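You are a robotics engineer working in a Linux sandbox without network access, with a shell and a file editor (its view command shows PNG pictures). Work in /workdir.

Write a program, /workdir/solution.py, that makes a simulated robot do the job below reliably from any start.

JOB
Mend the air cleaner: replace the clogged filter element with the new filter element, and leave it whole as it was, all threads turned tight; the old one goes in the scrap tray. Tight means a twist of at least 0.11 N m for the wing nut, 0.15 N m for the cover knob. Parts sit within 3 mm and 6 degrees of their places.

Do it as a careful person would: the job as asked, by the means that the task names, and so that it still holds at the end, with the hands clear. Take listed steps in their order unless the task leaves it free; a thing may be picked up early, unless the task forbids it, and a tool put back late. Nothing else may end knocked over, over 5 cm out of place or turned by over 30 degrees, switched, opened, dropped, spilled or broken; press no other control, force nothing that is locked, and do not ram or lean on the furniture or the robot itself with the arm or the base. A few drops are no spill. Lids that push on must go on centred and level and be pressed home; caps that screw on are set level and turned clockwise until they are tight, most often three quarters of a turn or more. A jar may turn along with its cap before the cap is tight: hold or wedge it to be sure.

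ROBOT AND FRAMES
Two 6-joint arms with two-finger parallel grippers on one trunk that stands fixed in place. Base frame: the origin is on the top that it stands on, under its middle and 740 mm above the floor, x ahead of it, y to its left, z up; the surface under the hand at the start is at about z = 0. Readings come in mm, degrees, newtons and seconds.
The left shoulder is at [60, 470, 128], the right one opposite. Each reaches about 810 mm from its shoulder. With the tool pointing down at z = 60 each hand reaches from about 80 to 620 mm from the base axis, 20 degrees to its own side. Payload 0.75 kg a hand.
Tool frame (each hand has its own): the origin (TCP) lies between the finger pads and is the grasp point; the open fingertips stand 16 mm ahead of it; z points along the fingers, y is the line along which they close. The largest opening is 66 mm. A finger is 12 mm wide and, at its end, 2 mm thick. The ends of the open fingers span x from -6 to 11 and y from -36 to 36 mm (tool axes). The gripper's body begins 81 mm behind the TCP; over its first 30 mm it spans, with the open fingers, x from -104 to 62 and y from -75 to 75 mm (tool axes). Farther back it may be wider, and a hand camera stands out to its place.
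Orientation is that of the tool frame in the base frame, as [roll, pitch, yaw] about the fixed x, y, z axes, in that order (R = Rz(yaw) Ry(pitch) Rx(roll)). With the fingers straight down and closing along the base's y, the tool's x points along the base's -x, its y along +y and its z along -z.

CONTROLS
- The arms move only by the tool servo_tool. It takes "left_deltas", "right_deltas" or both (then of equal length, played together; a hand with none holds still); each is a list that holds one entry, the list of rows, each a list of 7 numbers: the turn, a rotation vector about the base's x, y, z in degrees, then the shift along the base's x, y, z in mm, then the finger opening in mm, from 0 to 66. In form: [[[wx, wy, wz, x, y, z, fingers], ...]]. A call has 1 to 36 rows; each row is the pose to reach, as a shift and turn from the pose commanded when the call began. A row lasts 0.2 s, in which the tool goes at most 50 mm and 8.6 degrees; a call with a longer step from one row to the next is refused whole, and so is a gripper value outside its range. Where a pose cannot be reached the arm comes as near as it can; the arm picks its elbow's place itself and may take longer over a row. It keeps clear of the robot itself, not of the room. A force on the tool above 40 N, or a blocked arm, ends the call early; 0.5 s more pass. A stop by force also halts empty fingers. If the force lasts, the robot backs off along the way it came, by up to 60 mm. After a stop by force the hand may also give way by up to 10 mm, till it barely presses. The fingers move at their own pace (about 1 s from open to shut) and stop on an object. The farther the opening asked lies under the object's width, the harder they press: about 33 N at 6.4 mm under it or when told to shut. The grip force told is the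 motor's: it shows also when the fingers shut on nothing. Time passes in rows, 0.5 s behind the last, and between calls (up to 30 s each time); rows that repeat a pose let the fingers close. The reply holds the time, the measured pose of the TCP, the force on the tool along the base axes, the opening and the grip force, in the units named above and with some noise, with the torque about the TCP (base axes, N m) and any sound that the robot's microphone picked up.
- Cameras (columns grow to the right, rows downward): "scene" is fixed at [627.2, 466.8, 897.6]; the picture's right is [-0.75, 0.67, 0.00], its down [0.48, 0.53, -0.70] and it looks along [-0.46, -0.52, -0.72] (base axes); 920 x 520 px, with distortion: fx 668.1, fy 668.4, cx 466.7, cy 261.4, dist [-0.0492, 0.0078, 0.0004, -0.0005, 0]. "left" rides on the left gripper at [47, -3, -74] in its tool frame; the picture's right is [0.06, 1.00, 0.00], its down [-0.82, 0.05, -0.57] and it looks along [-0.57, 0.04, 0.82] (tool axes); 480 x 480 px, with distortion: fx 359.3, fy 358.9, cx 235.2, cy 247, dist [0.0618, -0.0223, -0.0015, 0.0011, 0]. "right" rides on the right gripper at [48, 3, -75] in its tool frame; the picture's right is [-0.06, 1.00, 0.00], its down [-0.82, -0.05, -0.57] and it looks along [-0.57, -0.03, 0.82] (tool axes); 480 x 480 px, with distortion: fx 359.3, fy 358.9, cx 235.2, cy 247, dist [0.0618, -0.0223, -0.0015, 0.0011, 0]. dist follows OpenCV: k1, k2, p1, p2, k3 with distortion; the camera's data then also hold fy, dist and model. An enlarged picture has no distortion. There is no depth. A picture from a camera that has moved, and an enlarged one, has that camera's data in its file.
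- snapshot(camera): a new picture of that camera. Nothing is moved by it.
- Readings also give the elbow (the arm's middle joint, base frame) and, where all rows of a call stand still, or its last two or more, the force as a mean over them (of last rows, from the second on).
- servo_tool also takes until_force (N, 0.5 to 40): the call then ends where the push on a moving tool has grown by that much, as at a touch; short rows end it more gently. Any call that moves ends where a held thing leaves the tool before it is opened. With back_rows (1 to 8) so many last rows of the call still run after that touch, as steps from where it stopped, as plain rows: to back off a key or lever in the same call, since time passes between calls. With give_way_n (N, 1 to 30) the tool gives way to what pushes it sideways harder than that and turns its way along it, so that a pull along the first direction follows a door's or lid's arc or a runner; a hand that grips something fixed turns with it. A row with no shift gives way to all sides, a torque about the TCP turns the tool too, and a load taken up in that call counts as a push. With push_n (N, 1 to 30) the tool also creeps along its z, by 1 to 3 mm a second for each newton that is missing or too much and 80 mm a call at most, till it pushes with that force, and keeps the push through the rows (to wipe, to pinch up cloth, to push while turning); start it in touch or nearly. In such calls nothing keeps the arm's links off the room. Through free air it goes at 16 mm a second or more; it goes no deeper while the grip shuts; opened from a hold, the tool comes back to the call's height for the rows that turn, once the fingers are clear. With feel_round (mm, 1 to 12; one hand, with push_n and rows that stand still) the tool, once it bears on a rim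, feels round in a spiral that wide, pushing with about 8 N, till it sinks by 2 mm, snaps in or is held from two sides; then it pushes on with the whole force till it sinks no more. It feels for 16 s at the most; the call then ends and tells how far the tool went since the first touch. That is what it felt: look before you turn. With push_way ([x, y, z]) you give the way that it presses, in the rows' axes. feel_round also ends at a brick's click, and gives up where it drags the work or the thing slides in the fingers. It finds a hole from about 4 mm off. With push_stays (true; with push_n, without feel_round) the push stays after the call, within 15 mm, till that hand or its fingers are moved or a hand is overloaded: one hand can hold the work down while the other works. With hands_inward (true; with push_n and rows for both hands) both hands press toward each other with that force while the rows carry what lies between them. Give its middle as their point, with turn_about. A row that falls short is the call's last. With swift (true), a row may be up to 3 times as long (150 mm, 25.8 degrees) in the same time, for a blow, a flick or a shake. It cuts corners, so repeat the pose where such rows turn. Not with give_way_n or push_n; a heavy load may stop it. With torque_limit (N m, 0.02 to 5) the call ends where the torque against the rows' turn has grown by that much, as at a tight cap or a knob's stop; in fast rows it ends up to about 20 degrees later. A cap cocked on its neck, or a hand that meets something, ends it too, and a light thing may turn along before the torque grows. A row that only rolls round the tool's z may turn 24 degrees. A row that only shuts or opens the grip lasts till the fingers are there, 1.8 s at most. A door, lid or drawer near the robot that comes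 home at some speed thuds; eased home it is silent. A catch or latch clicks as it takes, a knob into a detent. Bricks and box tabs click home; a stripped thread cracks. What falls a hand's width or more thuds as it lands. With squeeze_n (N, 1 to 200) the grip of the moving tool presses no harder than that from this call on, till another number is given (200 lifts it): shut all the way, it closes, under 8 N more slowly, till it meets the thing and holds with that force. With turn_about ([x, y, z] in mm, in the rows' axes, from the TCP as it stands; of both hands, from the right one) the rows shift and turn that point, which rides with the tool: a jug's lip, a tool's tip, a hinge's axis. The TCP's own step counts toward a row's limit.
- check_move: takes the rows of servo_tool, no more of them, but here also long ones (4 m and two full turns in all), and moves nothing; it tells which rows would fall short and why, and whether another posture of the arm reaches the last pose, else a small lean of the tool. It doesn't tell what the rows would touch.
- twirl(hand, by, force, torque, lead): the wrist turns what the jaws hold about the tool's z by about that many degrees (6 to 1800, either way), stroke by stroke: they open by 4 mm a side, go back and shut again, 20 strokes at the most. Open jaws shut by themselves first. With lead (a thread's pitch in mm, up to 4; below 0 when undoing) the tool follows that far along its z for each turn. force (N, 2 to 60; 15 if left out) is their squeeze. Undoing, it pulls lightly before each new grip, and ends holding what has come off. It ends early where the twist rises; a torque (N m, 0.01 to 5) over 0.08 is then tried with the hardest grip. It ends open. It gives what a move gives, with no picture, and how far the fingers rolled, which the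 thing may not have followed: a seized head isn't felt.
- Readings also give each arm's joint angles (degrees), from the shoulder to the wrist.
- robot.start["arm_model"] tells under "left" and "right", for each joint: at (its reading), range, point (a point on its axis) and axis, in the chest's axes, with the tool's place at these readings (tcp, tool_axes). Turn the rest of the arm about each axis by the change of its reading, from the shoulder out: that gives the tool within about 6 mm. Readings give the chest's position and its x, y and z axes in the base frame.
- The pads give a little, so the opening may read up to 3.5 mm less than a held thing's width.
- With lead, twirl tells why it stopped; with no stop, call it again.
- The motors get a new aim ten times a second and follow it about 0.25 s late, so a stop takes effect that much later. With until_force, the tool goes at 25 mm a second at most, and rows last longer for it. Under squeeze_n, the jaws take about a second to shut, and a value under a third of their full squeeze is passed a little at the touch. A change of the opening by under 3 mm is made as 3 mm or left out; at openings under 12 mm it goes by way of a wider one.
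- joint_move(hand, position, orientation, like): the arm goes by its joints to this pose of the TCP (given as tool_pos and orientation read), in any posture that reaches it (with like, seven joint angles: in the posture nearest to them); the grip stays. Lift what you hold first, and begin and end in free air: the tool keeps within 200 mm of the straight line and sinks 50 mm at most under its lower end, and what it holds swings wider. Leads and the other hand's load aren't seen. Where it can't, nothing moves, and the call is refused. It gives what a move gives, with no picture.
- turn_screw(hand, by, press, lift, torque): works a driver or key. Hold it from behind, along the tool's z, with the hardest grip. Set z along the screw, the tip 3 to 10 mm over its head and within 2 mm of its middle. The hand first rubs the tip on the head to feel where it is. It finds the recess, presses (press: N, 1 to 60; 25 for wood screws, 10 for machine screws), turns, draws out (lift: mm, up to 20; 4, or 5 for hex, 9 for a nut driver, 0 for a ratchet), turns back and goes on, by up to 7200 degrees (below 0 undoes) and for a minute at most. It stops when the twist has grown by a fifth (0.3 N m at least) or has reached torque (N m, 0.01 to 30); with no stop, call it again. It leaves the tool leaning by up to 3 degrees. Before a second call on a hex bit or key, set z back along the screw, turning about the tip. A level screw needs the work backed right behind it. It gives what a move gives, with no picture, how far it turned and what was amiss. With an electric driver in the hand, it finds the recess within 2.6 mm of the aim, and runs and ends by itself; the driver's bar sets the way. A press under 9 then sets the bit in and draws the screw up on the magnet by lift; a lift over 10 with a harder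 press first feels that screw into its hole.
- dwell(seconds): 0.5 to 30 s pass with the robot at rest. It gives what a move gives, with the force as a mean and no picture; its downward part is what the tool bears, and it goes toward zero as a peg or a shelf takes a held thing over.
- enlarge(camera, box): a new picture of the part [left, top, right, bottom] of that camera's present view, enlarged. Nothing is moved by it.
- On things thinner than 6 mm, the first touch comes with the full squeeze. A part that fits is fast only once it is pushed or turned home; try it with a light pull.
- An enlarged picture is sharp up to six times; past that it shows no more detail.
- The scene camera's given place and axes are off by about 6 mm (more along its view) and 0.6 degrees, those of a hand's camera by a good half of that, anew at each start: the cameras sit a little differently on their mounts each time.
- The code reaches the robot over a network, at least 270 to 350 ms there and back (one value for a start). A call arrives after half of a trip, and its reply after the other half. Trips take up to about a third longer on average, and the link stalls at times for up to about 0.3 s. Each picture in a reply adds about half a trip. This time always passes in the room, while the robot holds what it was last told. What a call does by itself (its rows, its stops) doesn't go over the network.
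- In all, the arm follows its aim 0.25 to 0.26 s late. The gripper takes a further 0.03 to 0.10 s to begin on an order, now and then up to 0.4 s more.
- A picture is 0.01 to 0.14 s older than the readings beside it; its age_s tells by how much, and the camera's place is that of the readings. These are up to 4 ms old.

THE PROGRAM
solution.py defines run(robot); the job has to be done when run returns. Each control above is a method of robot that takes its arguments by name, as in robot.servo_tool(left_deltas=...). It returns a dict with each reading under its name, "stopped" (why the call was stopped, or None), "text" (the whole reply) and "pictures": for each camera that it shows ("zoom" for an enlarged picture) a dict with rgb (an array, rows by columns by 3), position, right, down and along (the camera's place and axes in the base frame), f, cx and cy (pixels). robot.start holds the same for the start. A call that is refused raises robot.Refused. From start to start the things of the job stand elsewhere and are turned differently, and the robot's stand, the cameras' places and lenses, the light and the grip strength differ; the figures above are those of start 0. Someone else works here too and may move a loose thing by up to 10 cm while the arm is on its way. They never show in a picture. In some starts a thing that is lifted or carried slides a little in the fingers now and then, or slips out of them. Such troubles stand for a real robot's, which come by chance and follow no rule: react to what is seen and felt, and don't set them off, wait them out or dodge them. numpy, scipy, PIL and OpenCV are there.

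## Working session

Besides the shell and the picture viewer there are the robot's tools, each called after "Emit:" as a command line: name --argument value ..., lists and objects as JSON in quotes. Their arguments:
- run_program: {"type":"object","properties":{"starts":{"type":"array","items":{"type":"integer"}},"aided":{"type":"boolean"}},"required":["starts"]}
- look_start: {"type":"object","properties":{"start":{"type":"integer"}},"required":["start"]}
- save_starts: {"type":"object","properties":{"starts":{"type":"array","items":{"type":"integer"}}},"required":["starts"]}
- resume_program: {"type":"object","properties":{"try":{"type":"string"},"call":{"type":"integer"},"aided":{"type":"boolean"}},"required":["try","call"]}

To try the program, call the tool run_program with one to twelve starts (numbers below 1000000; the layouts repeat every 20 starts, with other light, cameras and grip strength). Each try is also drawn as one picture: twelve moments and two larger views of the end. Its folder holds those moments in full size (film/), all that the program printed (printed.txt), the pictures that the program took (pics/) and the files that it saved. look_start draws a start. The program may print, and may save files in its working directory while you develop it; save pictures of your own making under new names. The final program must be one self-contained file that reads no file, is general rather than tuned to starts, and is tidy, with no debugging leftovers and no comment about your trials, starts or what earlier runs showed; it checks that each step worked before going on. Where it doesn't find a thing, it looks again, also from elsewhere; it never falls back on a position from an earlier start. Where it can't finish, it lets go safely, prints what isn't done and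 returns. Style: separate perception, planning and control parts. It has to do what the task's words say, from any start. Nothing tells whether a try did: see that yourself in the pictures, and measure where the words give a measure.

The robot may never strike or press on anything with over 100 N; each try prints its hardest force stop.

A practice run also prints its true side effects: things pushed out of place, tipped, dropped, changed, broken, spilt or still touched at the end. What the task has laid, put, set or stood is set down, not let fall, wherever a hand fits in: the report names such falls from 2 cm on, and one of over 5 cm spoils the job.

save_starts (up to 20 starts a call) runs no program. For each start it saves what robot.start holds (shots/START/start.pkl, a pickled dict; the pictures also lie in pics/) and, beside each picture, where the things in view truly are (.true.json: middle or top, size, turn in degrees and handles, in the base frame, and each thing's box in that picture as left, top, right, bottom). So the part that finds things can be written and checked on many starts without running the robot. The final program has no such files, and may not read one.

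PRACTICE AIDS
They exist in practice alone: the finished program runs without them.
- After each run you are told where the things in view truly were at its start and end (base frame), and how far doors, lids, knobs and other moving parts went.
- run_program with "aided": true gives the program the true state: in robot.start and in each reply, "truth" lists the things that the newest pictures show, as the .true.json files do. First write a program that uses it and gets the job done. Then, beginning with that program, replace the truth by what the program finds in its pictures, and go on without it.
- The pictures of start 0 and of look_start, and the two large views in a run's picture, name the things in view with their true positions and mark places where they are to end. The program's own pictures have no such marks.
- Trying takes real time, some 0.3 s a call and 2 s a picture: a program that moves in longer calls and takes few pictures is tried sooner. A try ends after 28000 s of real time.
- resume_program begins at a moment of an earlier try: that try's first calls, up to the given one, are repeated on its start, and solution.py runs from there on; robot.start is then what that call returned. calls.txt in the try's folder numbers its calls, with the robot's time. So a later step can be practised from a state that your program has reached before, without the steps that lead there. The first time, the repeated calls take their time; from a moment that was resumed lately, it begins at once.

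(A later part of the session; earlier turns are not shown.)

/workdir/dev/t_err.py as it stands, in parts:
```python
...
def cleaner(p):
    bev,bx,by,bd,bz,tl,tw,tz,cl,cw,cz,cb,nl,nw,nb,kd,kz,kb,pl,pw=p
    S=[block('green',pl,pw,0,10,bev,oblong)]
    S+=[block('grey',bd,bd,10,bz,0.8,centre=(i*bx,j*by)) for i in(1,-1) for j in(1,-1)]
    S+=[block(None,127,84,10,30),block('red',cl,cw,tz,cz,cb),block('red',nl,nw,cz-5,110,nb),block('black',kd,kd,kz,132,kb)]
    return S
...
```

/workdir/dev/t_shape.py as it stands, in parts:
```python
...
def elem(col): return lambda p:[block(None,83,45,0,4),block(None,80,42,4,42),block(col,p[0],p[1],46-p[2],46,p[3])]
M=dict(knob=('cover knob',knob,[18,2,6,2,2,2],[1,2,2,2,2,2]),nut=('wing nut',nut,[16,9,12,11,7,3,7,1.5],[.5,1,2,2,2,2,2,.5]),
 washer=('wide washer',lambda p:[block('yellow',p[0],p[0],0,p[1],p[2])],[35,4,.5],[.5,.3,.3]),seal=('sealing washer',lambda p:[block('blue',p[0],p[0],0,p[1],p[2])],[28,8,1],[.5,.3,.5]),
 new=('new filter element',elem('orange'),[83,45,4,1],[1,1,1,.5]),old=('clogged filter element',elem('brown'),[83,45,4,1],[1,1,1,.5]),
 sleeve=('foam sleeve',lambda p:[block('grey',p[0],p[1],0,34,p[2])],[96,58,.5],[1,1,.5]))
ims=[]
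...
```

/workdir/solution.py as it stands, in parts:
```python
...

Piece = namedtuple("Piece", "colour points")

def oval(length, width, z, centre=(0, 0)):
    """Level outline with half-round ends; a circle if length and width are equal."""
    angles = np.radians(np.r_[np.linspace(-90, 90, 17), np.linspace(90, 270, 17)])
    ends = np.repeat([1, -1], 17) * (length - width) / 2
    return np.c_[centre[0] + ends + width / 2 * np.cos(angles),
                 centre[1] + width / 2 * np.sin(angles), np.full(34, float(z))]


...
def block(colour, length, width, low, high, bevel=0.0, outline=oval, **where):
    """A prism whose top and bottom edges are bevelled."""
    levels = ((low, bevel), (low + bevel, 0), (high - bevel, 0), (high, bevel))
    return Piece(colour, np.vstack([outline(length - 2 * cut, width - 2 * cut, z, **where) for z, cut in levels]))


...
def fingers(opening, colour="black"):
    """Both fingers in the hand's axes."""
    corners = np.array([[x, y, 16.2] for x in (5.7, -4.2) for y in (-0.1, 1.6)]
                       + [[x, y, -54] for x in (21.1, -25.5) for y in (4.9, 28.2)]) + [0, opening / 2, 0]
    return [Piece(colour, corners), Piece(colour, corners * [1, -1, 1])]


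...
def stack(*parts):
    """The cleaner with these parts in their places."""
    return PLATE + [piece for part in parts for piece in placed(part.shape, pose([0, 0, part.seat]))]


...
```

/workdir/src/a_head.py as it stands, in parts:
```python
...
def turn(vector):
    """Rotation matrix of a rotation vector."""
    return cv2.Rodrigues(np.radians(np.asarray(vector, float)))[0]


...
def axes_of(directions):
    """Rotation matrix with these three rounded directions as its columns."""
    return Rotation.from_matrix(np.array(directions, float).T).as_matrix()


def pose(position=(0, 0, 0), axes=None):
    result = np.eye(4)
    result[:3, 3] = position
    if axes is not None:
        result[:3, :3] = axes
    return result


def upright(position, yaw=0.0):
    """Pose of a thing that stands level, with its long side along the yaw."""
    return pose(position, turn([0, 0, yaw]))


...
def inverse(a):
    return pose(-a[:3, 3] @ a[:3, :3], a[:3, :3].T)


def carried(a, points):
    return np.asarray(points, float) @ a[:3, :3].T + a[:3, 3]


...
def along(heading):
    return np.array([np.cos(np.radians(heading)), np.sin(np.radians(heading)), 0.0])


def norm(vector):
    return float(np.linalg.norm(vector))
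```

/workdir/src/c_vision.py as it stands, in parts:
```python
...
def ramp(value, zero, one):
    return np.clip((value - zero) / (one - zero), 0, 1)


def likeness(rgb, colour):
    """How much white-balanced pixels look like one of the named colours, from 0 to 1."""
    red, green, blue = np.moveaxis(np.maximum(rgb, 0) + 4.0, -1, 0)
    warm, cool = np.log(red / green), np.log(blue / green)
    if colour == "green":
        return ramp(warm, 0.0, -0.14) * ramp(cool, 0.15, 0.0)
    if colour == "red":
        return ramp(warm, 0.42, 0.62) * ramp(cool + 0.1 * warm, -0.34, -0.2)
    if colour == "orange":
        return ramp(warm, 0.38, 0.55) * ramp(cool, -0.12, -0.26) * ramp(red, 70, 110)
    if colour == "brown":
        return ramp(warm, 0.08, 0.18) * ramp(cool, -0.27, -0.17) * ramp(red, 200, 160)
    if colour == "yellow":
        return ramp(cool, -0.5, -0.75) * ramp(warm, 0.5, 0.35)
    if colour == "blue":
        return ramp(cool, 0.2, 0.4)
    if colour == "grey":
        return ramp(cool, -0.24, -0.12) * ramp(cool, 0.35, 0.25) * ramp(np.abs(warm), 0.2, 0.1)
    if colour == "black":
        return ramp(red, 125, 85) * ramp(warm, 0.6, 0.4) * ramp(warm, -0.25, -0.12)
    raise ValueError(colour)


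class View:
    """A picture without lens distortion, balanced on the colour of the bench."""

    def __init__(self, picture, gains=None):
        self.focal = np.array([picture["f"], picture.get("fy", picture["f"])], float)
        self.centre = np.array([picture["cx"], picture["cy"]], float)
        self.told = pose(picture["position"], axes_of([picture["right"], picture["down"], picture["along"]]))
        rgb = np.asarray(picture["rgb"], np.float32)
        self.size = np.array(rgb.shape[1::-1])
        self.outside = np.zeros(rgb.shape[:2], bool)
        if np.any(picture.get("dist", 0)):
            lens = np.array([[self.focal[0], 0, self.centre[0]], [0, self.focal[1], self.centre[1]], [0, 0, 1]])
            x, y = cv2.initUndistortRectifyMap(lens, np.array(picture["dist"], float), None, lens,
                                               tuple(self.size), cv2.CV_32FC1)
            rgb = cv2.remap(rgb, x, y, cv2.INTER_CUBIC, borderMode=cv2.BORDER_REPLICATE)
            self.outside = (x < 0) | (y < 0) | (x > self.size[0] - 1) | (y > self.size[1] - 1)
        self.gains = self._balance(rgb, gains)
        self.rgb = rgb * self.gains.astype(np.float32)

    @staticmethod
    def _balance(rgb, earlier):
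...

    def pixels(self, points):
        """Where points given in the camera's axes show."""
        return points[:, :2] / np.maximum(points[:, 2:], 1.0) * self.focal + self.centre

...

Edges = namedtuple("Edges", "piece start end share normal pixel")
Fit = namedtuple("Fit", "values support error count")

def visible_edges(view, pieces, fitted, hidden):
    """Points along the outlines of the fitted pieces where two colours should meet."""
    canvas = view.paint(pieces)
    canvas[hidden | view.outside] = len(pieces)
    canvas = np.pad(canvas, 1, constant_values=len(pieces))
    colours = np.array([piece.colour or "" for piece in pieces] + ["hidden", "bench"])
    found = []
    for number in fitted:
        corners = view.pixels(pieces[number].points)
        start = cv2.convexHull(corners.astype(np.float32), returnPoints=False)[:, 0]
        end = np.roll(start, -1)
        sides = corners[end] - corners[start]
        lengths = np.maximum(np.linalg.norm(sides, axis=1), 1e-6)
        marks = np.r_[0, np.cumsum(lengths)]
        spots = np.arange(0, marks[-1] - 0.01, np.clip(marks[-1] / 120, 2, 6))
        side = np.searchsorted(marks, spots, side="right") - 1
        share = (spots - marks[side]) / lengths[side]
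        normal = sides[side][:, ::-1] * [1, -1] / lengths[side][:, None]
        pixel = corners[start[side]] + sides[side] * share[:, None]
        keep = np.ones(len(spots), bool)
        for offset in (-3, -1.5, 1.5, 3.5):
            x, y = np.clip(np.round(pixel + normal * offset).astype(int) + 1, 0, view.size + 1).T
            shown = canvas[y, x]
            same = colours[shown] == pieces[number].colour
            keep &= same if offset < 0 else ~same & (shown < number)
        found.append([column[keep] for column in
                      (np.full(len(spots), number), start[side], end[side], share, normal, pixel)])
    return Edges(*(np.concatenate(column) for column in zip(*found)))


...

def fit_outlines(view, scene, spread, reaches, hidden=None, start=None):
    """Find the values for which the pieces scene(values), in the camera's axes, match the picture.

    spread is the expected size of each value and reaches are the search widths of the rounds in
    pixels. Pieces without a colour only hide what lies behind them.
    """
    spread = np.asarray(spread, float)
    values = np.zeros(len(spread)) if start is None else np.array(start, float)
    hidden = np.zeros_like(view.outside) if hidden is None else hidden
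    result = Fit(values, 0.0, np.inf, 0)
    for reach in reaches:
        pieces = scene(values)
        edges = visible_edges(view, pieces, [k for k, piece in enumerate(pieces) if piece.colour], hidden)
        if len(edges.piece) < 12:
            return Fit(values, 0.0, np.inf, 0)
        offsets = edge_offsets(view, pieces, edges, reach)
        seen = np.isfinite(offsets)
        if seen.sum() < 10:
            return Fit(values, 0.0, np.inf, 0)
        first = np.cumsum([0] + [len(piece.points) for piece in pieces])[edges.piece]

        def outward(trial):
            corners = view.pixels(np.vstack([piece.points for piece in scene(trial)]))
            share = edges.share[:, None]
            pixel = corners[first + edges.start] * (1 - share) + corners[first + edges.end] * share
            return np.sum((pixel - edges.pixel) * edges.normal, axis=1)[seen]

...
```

View /tmp/a.png

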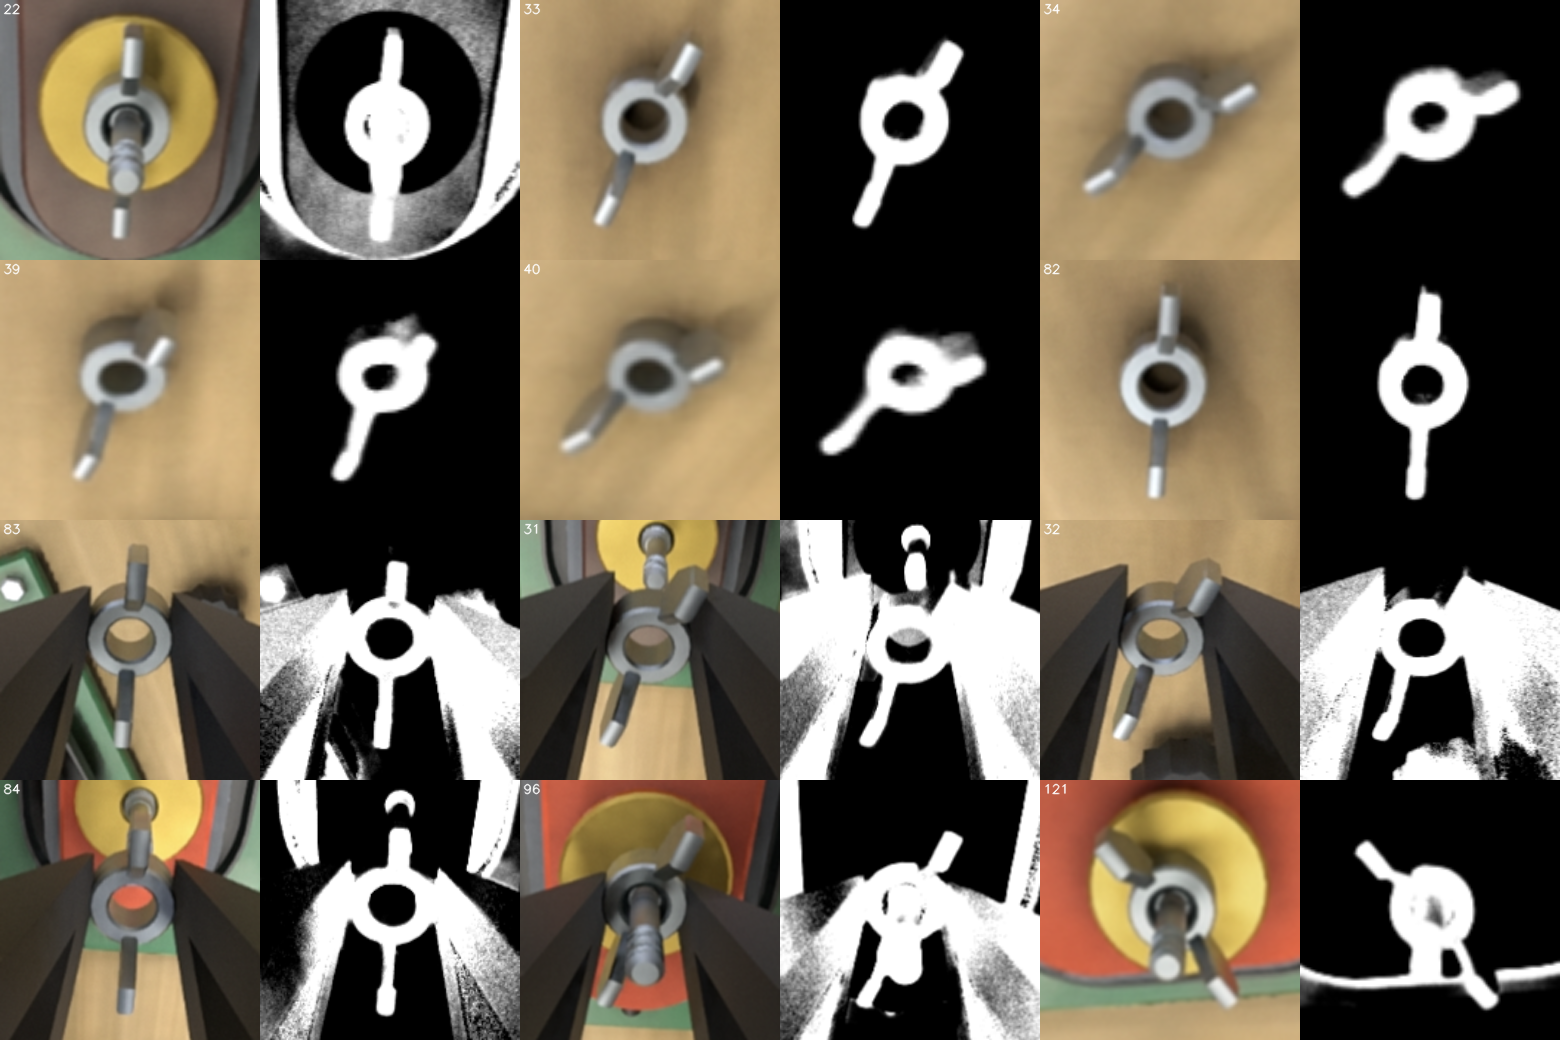

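```bash
cd /workdir; mkdir -p old/src_ctx3b; cp src/* old/src_ctx3b/; cat > src/b_shapes.py <<'E'


# ======================================================================
# Shapes of the things: convex pieces, listed from the bottom up, with the
# origin under the middle and x along the long side. A piece without a
# colour only hides what lies behind it.
# ======================================================================

Piece = namedtuple("Piece", "colour points")


def oval(length, width, z, centre=(0, 0)):
    """Level outline with half-round ends; a circle if length and width are equal."""
    angles = np.radians(np.r_[np.linspace(-90, 90, 17), np.linspace(90, 270, 17)])
    ends = np.repeat([1, -1], 17) * (length - width) / 2
    return np.c_[centre[0] + ends + width / 2 * np.cos(angles),
                 centre[1] + width / 2 * np.sin(angles), np.full(34, float(z))]


def oblong(length, width, z):
    return np.array([[i * length / 2, j * width / 2, z] for i, j in ((1, 1), (-1, 1), (-1, -1), (1, -1))], float)


def block(colour, length, width, low, high, bevel=0.0, outline=oval, **where):
    """A prism whose top and bottom edges are bevelled."""
    levels = ((low, bevel), (low + bevel, 0), (high - bevel, 0), (high, bevel))
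    return Piece(colour, np.vstack([outline(length - 2 * cut, width - 2 * cut, z, **where) for z, cut in levels]))


def face(colour, length, width, z):
    return Piece(colour, oval(length, width, z))


def placed(shape, where):
    return [Piece(piece.colour, carried(where, piece.points)) for piece in shape]


def plain(shape):
    return [Piece(None, piece.points) for piece in shape]


def corners_of(shape):
    return np.vstack([piece.points for piece in shape])


def mirrored(piece, axis):
    return [piece, Piece(piece.colour, piece.points * (1 - 2 * np.eye(3)[axis]))]


def fingers(opening):
    """Both fingers in the hand's axes."""
    corners = np.array([[x, y, 16.2] for x in (5.7, -4.2) for y in (-0.1, 1.6)]
                       + [[x, y, -54] for x in (21.1, -25.5) for y in (4.9, 28.2)])
    return mirrored(Piece("black", corners + [0, opening / 2, 0]), 1)


def finger_roots(opening):
    corners = np.array([[x, y, z] for x in (24, -30) for y in (22, 60) for z in (-44, -60)])
    return mirrored(Piece(None, corners + [0, opening / 2, 0]), 1)


def element(colour):
    return [block(None, 83, 45, 0, 41), block(colour, 83.5, 45.6, 41, 46, 0.9)]


def star_knob():
    levels = ((15.8, 4.4), (17.4, 7), (17.4, 18.4), (14.3, 22))
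    return [block("black", 18, 18, 0, 6)] + [
        Piece("black", np.array([radius * along(phase + angle) + [0, 0, z]
                                 for radius, z in levels for angle in range(0, 360, 60)])) for phase in (0, 30)]


def wing_nut():
    """Its upright faces mirror what lies around, so only those that look up have a colour."""
    crest = [(5.5, 8.3), (12.5, 17.3), (17.5, 16.5)]
    sides, top = (np.array([[x, y, z] for x, z in profile for y in (-1.4, 1.4)])
                  for profile in (crest + [(19, 12), (7, 1)], crest))
    return ([block(None, 15.5, 15.5, 0, 7.7)] + mirrored(Piece(None, sides), 0)
            + [face("grey", 15.5, 15.5, 7.7), face("not grey", 8.5, 8.5, 7.7)] + mirrored(Piece("grey", top), 0))


PLATE = [block("green", 190, 120, 0, 10, 0.5, oblong)] + [
    block("grey", 8.7, 8.7, 10, 16.5, 0.8, centre=(i * 83.1, j * 48.1)) for i in (1, -1) for j in (1, -1)
] + [block(None, 127, 84, 10, 30)]
STUD_TIP = 117.0
TRAY = [block(None, 160, 120, 0, 30, 0, oblong), Piece("grey", oblong(158, 118, 30))]
TRAY_FLOOR = 4.0


class Part:
    """A loose part of the cleaner.

    period: the turn after which it looks the same (0 if round); seat: the height of its underside on
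    the cleaner; bore: how far above that its hole meets the stud; hold: the height of the hand above its
    underside; width, opening, squeeze: how it is gripped.
    """

    def __init__(self, name, shape, period, seat, bore, hold, width, opening, squeeze=200):
        self.name, self.shape, self.period = name, shape, period
        self.seat, self.bore, self.hold = seat, bore, hold
        self.width, self.opening, self.squeeze = width, opening, squeeze
        self.height = corners_of(shape)[:, 2].max()


KNOB = Part("cover knob", star_knob(), 30, seat=110, bore=0, hold=20, width=33, opening=50)
COVER = Part("cover", [block("red", 118.2, 76, 3, 49), block("red", 67.6, 52.6, 45, 84, 3.3)], 180,
             seat=26, bore=80, hold=78, width=51.5, opening=66)
NUT = Part("wing nut", wing_nut(), 180, seat=84, bore=0, hold=18.4, width=15, opening=50)
WASHER = Part("wide washer", [block(None, 34.4, 34.4, 0, 3.5), face("yellow", 33.4, 33.4, 4)], 0,
              seat=80, bore=0, hold=15, width=34, opening=52)
SEAL = Part("sealing washer", [block("blue", 27.5, 27.5, 0, 8, 0.9)], 0,
            seat=72, bore=0, hold=18.2, width=27, opening=44, squeeze=10)
SLEEVE = Part("foam sleeve", [block(None, 96.5, 58.3, 0, 34), face("pale", 96.5, 58.3, 34),
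                              face("not pale", 86, 47.5, 34)], 180, seat=26, bore=0, hold=36, width=57.5, opening=66)
OLD_ELEMENT = Part("clogged filter element", element("brown"), 180,
                   seat=26, bore=42, hold=53, width=44.6, opening=60, squeeze=12)
NEW_ELEMENT = Part("new filter element", element("orange"), 180,
                   seat=26, bore=42, hold=53, width=44.6, opening=60, squeeze=12)


def stack(*parts):
    """The cleaner with these parts in their places."""
    return PLATE + [piece for part in parts for piece in placed(part.shape, pose([0, 0, part.seat]))]


def stud(above):
    return [block(None, 8.5, 8.5, above, STUD_TIP)] if above < STUD_TIP else []
E
python3 - <<'E'
import re
p='/workdir/src/c_vision.py'; s=open(p).read()
s=s.replace('''    red, green, blue = np.moveaxis(np.maximum(rgb, 0) + 4.0, -1, 0)
    warm, cool = np.log(red / green), np.log(blue / green)
    if colour == "green":''','''    if colour.startswith("not "):
        return 1 - likeness(rgb, colour[4:])
    red, green, blue = np.moveaxis(np.maximum(rgb, 0) + 4.0, -1, 0)
    warm, cool = np.log(red / green), np.log(blue / green)
    if colour == "wood":
        return ramp(warm, 0.0, 0.06) * ramp(warm, 0.45, 0.35) * ramp(cool, -0.14, -0.22) * ramp(green, 40, 60)
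    if colour == "pale":
        return ramp(blue, 60, 130) * ramp(cool, -0.24, -0.12)
    if colour == "green":''')
s=s.replace('''    """A picture without lens distortion, balanced on the colour of the bench."""
''','''    """A picture without lens distortion, balanced on the colour of the bench.

    camera is the pose that it was taken from and hidden marks the pixels that show nothing of use.
    """
''')
s=s.replace('''        self.told = pose(picture["position"], axes_of([picture["right"], picture["down"], picture["along"]]))''','''        self.camera = pose(picture["position"], axes_of([picture["right"], picture["down"], picture["along"]]))''')
s=s.replace("self.outside","self.hidden")
s=s.replace('''        self.rgb = rgb * self.gains.astype(np.float32)
''','''        self.rgb = rgb * self.gains.astype(np.float32)
        self._likeness = {}
''')
a=s.index('    def pixels(self, points):'); b=s.index('Edges = namedtuple')
s=s[:a]+'''    def likeness(self, colour):
        if colour not in self._likeness:
            self._likeness[colour] = likeness(self.rgb, colour).astype(np.float32) * ~self.hidden
        return self._likeness[colour]

    def pixels(self, points):
        """Where points show."""
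        points = (np.atleast_2d(points) - self.camera[:3, 3]) @ self.camera[:3, :3]
        return np.clip(points[:, :2] / np.maximum(points[:, 2:], 1.0) * self.focal + self.centre, -2000, 2000)

    def on_level(self, pixels, z):
        """The points at height z that the pixels show."""
        pixels = np.atleast_2d(pixels)
        rays = np.c_[(pixels - self.centre) / self.focal, np.ones(len(pixels))] @ self.camera[:3, :3].T
        return self.camera[:3, 3] + rays * ((z - self.camera[2, 3]) / np.minimum(rays[:, 2], -1e-3))[:, None]

    def scale(self, point):
        """Pixels for one mm at a point."""
        return self.focal[0] / max(1.0, (point - self.camera[:3, 3]) @ self.camera[:3, 2])

    def paint(self, pieces, margin=0, box=None):
        """Picture of the number of the piece that each pixel shows, with -1 for none."""
        low, high = (np.zeros(2, int), self.size) if box is None else box
        canvas = np.full((high - low)[::-1], -1, np.int16)
        for number, piece in enumerate(pieces):
            hull = cv2.convexHull(np.round((self.pixels(piece.points) - low) * 8).astype(np.int32))
            cv2.fillConvexPoly(canvas, hull, number, shift=3)
            if margin:
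                cv2.polylines(canvas, [hull], True, number, 2 * margin, shift=3)
        return canvas

    def hide(self, pieces):
        self.hidden = self.hidden | (self.paint(pieces, 3) >= 0)
        self._likeness = {}


'''+s[b:]
s=s.replace("def visible_edges(view, pieces, fitted, hidden):","def visible_edges(view, pieces):").replace("outlines of the fitted pieces","outlines of the coloured pieces")
s=s.replace("canvas[hidden | view.outside]","canvas[view.hidden]")
s=s.replace("    for number in fitted:\n","    for number in np.flatnonzero(colours[:-2] != \"\"):\n")
s=s.replace("def fit_outlines(view, scene, spread, reaches, hidden=None, start=None):","def fit_outlines(view, scene, spread, reaches, start=None):")
s=s.replace("the pieces scene(values), in the camera's axes, match","the pieces scene(values) match")
s=s.replace('''    spread is the expected size of each value and reaches are the search widths of the rounds in
    pixels. Pieces without a colour only hide what lies behind them.
''','''    spread is the expected size of each value and reaches are the search widths of the rounds in pixels.
''')
s=s.replace("    hidden = np.zeros_like(view.outside) if hidden is None else hidden\n","")
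s=s.replace("visible_edges(view, pieces, [k for k, piece in enumerate(pieces) if piece.colour], hidden)","visible_edges(view, pieces)")
s=s.replace("view.pixels(np.vstack([piece.points for piece in scene(trial)]))","view.pixels(corners_of(scene(trial)))")
s+='''

def window(image, low, high):
    """A part of an image, black beyond its borders."""
    shift = np.array([[1.0, 0, -low[0]], [0, 1, -low[1]]])
    return cv2.warpAffine(image, shift, tuple(int(size) for size in high - low), flags=cv2.INTER_NEAREST)


def best_shift(view, pieces, reach):
    """How well the pieces' colours stand out from their surroundings (1 at best), and at what pixel shift."""
    corners = view.pixels(corners_of(pieces))
    band = int(np.clip(np.ptp(corners, axis=0).min() / 12, 3, 14))
    low = np.maximum(corners.min(axis=0).astype(int) - band - 1, -reach - band)
    high = np.minimum(corners.max(axis=0).astype(int) + band + 2, view.size + reach + band)
    if np.any(high - low < 3):
        return 0.0, np.zeros(2)
    colours = np.array([piece.colour or "" for piece in pieces] + ["bench"])
    canvas = view.paint(pieces, box=(low, high))
    seen = window((~view.hidden).astype(np.float32), low - reach, high + reach)
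    total, weights = np.zeros((2 * reach + 1,) * 2), 1e-6
    for colour in sorted({name for name in colours[:-1] if name and not name.startswith("not ")}):
        inside = (colours == colour)[canvas]
        around = (cv2.dilate(inside.astype(np.uint8), np.ones((2 * band + 1,) * 2)) > 0) & ~inside
        around &= (colours != "")[canvas]
        like = window(view.likeness(colour), low - reach, high + reach)
        for mask, sign, least in ((inside, 1, 0.6), (around, -1, 0.15)):
            mask = mask.astype(np.float32) / max(1, mask.sum())
            total += sign * inside.sum() * (cv2.matchTemplate(like, mask, cv2.TM_CCORR)
                                            / np.maximum(cv2.matchTemplate(seen, mask, cv2.TM_CCORR), least))
        weights += inside.sum()
    row, column = np.unravel_index(np.argmax(total), total.shape)
    return float(total[row, column] / weights), np.array([column - reach, row - reach], float)


Sighting = namedtuple("Sighting", "pose contrast support")
RESTING = (5, 5, 1, 0.3, 0.3, 6)


def middle_of(shape):
    """The point on the shape's axis at the height of what shows of it."""
    return np.array([0, 0, corners_of([piece for piece in shape if piece.colour])[:, 2].mean()])


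def locate(view, shape, guess, radius, period=0, spread=RESTING):
    """Sighting of a shape within radius of the guess, and at any turn within the period.

    It is first shifted on its level till the colours agree. Then its outline is fitted, with
    spread as the doubt in its pose along and about its own axes.
    """
    middle = pose(middle_of(shape))
    shape, where = placed(shape, inverse(middle)), guess @ middle
    step = min(period / 6, 12)
    coarse = np.arange(-period / 2, period / 2, step) if period else [0]
    contrast = 0.0
    for yaws, within in ((coarse, radius), (step * np.array([-0.6, -0.3, 0, 0.3, 0.6]) if period else [0], radius / 4)):
        reach = int(min(within * view.scale(where[:3, 3]), 150)) + 2
        trials = [where @ upright([0, 0, 0], yaw) for yaw in yaws]
        scores = [best_shift(view, placed(shape, trial), reach) for trial in trials]
        best = int(np.argmax([score for score, _ in scores]))
        contrast, shift = scores[best]
        where = pose(view.on_level(view.pixels(where[:3, 3]) + shift, where[2, 3])[0], trials[best][:3, :3])
        if contrast < 0.2:
            return Sighting(guess, contrast, 0.0)
    widest = np.clip(np.ptp(view.pixels(corners_of(placed(shape, where))), axis=0).max() / 16, 3, 20)
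    fit = fit_outlines(view, lambda step: placed(shape, where @ pose(step[:3], turn(step[3:]))), spread,
                       np.geomspace(widest, 2, 5))
    where = where @ pose(fit.values[:3], turn(fit.values[3:]))
    return Sighting(where @ inverse(middle), best_shift(view, placed(shape, where), 1)[0], fit.support)


def patches(view, shape, colour, level=0.0):
    """Places on a level where a patch of that colour and of about the shape's size shows."""
    coloured = [piece for piece in shape if piece.colour == colour]
    middle = middle_of(coloured)
    mask = cv2.morphologyEx((view.likeness(colour) > 0.5).astype(np.uint8), cv2.MORPH_CLOSE, np.ones((3, 3)))
    _, _, boxes, centres = cv2.connectedComponentsWithStats(mask)
    found = []
    for area, centre in zip(boxes[1:, cv2.CC_STAT_AREA], centres[1:]):
        place = view.on_level(centre, level + middle[2])[0] - middle
        if area >= 20 and norm(place) < 1000:
            if 0.25 < area / max(1, np.sum(view.paint(placed(coloured, pose(place))) >= 0)) < 2.5:
                found.append(place)
    return found
'''
s=s.replace("view.outside","view.hidden")
open(p,'w').write(s)
E
grep -n "outside\|told" src/*.py
```

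```text
src/f_arm.py:22:        self.told_mount = inverse(self.read) @ View(robot.start["pictures"][side]).told
src/f_arm.py:23:        self.mount = self.told_mount
src/f_arm.py:186:        self.read = view.told @ inverse(self.told_mount)
```

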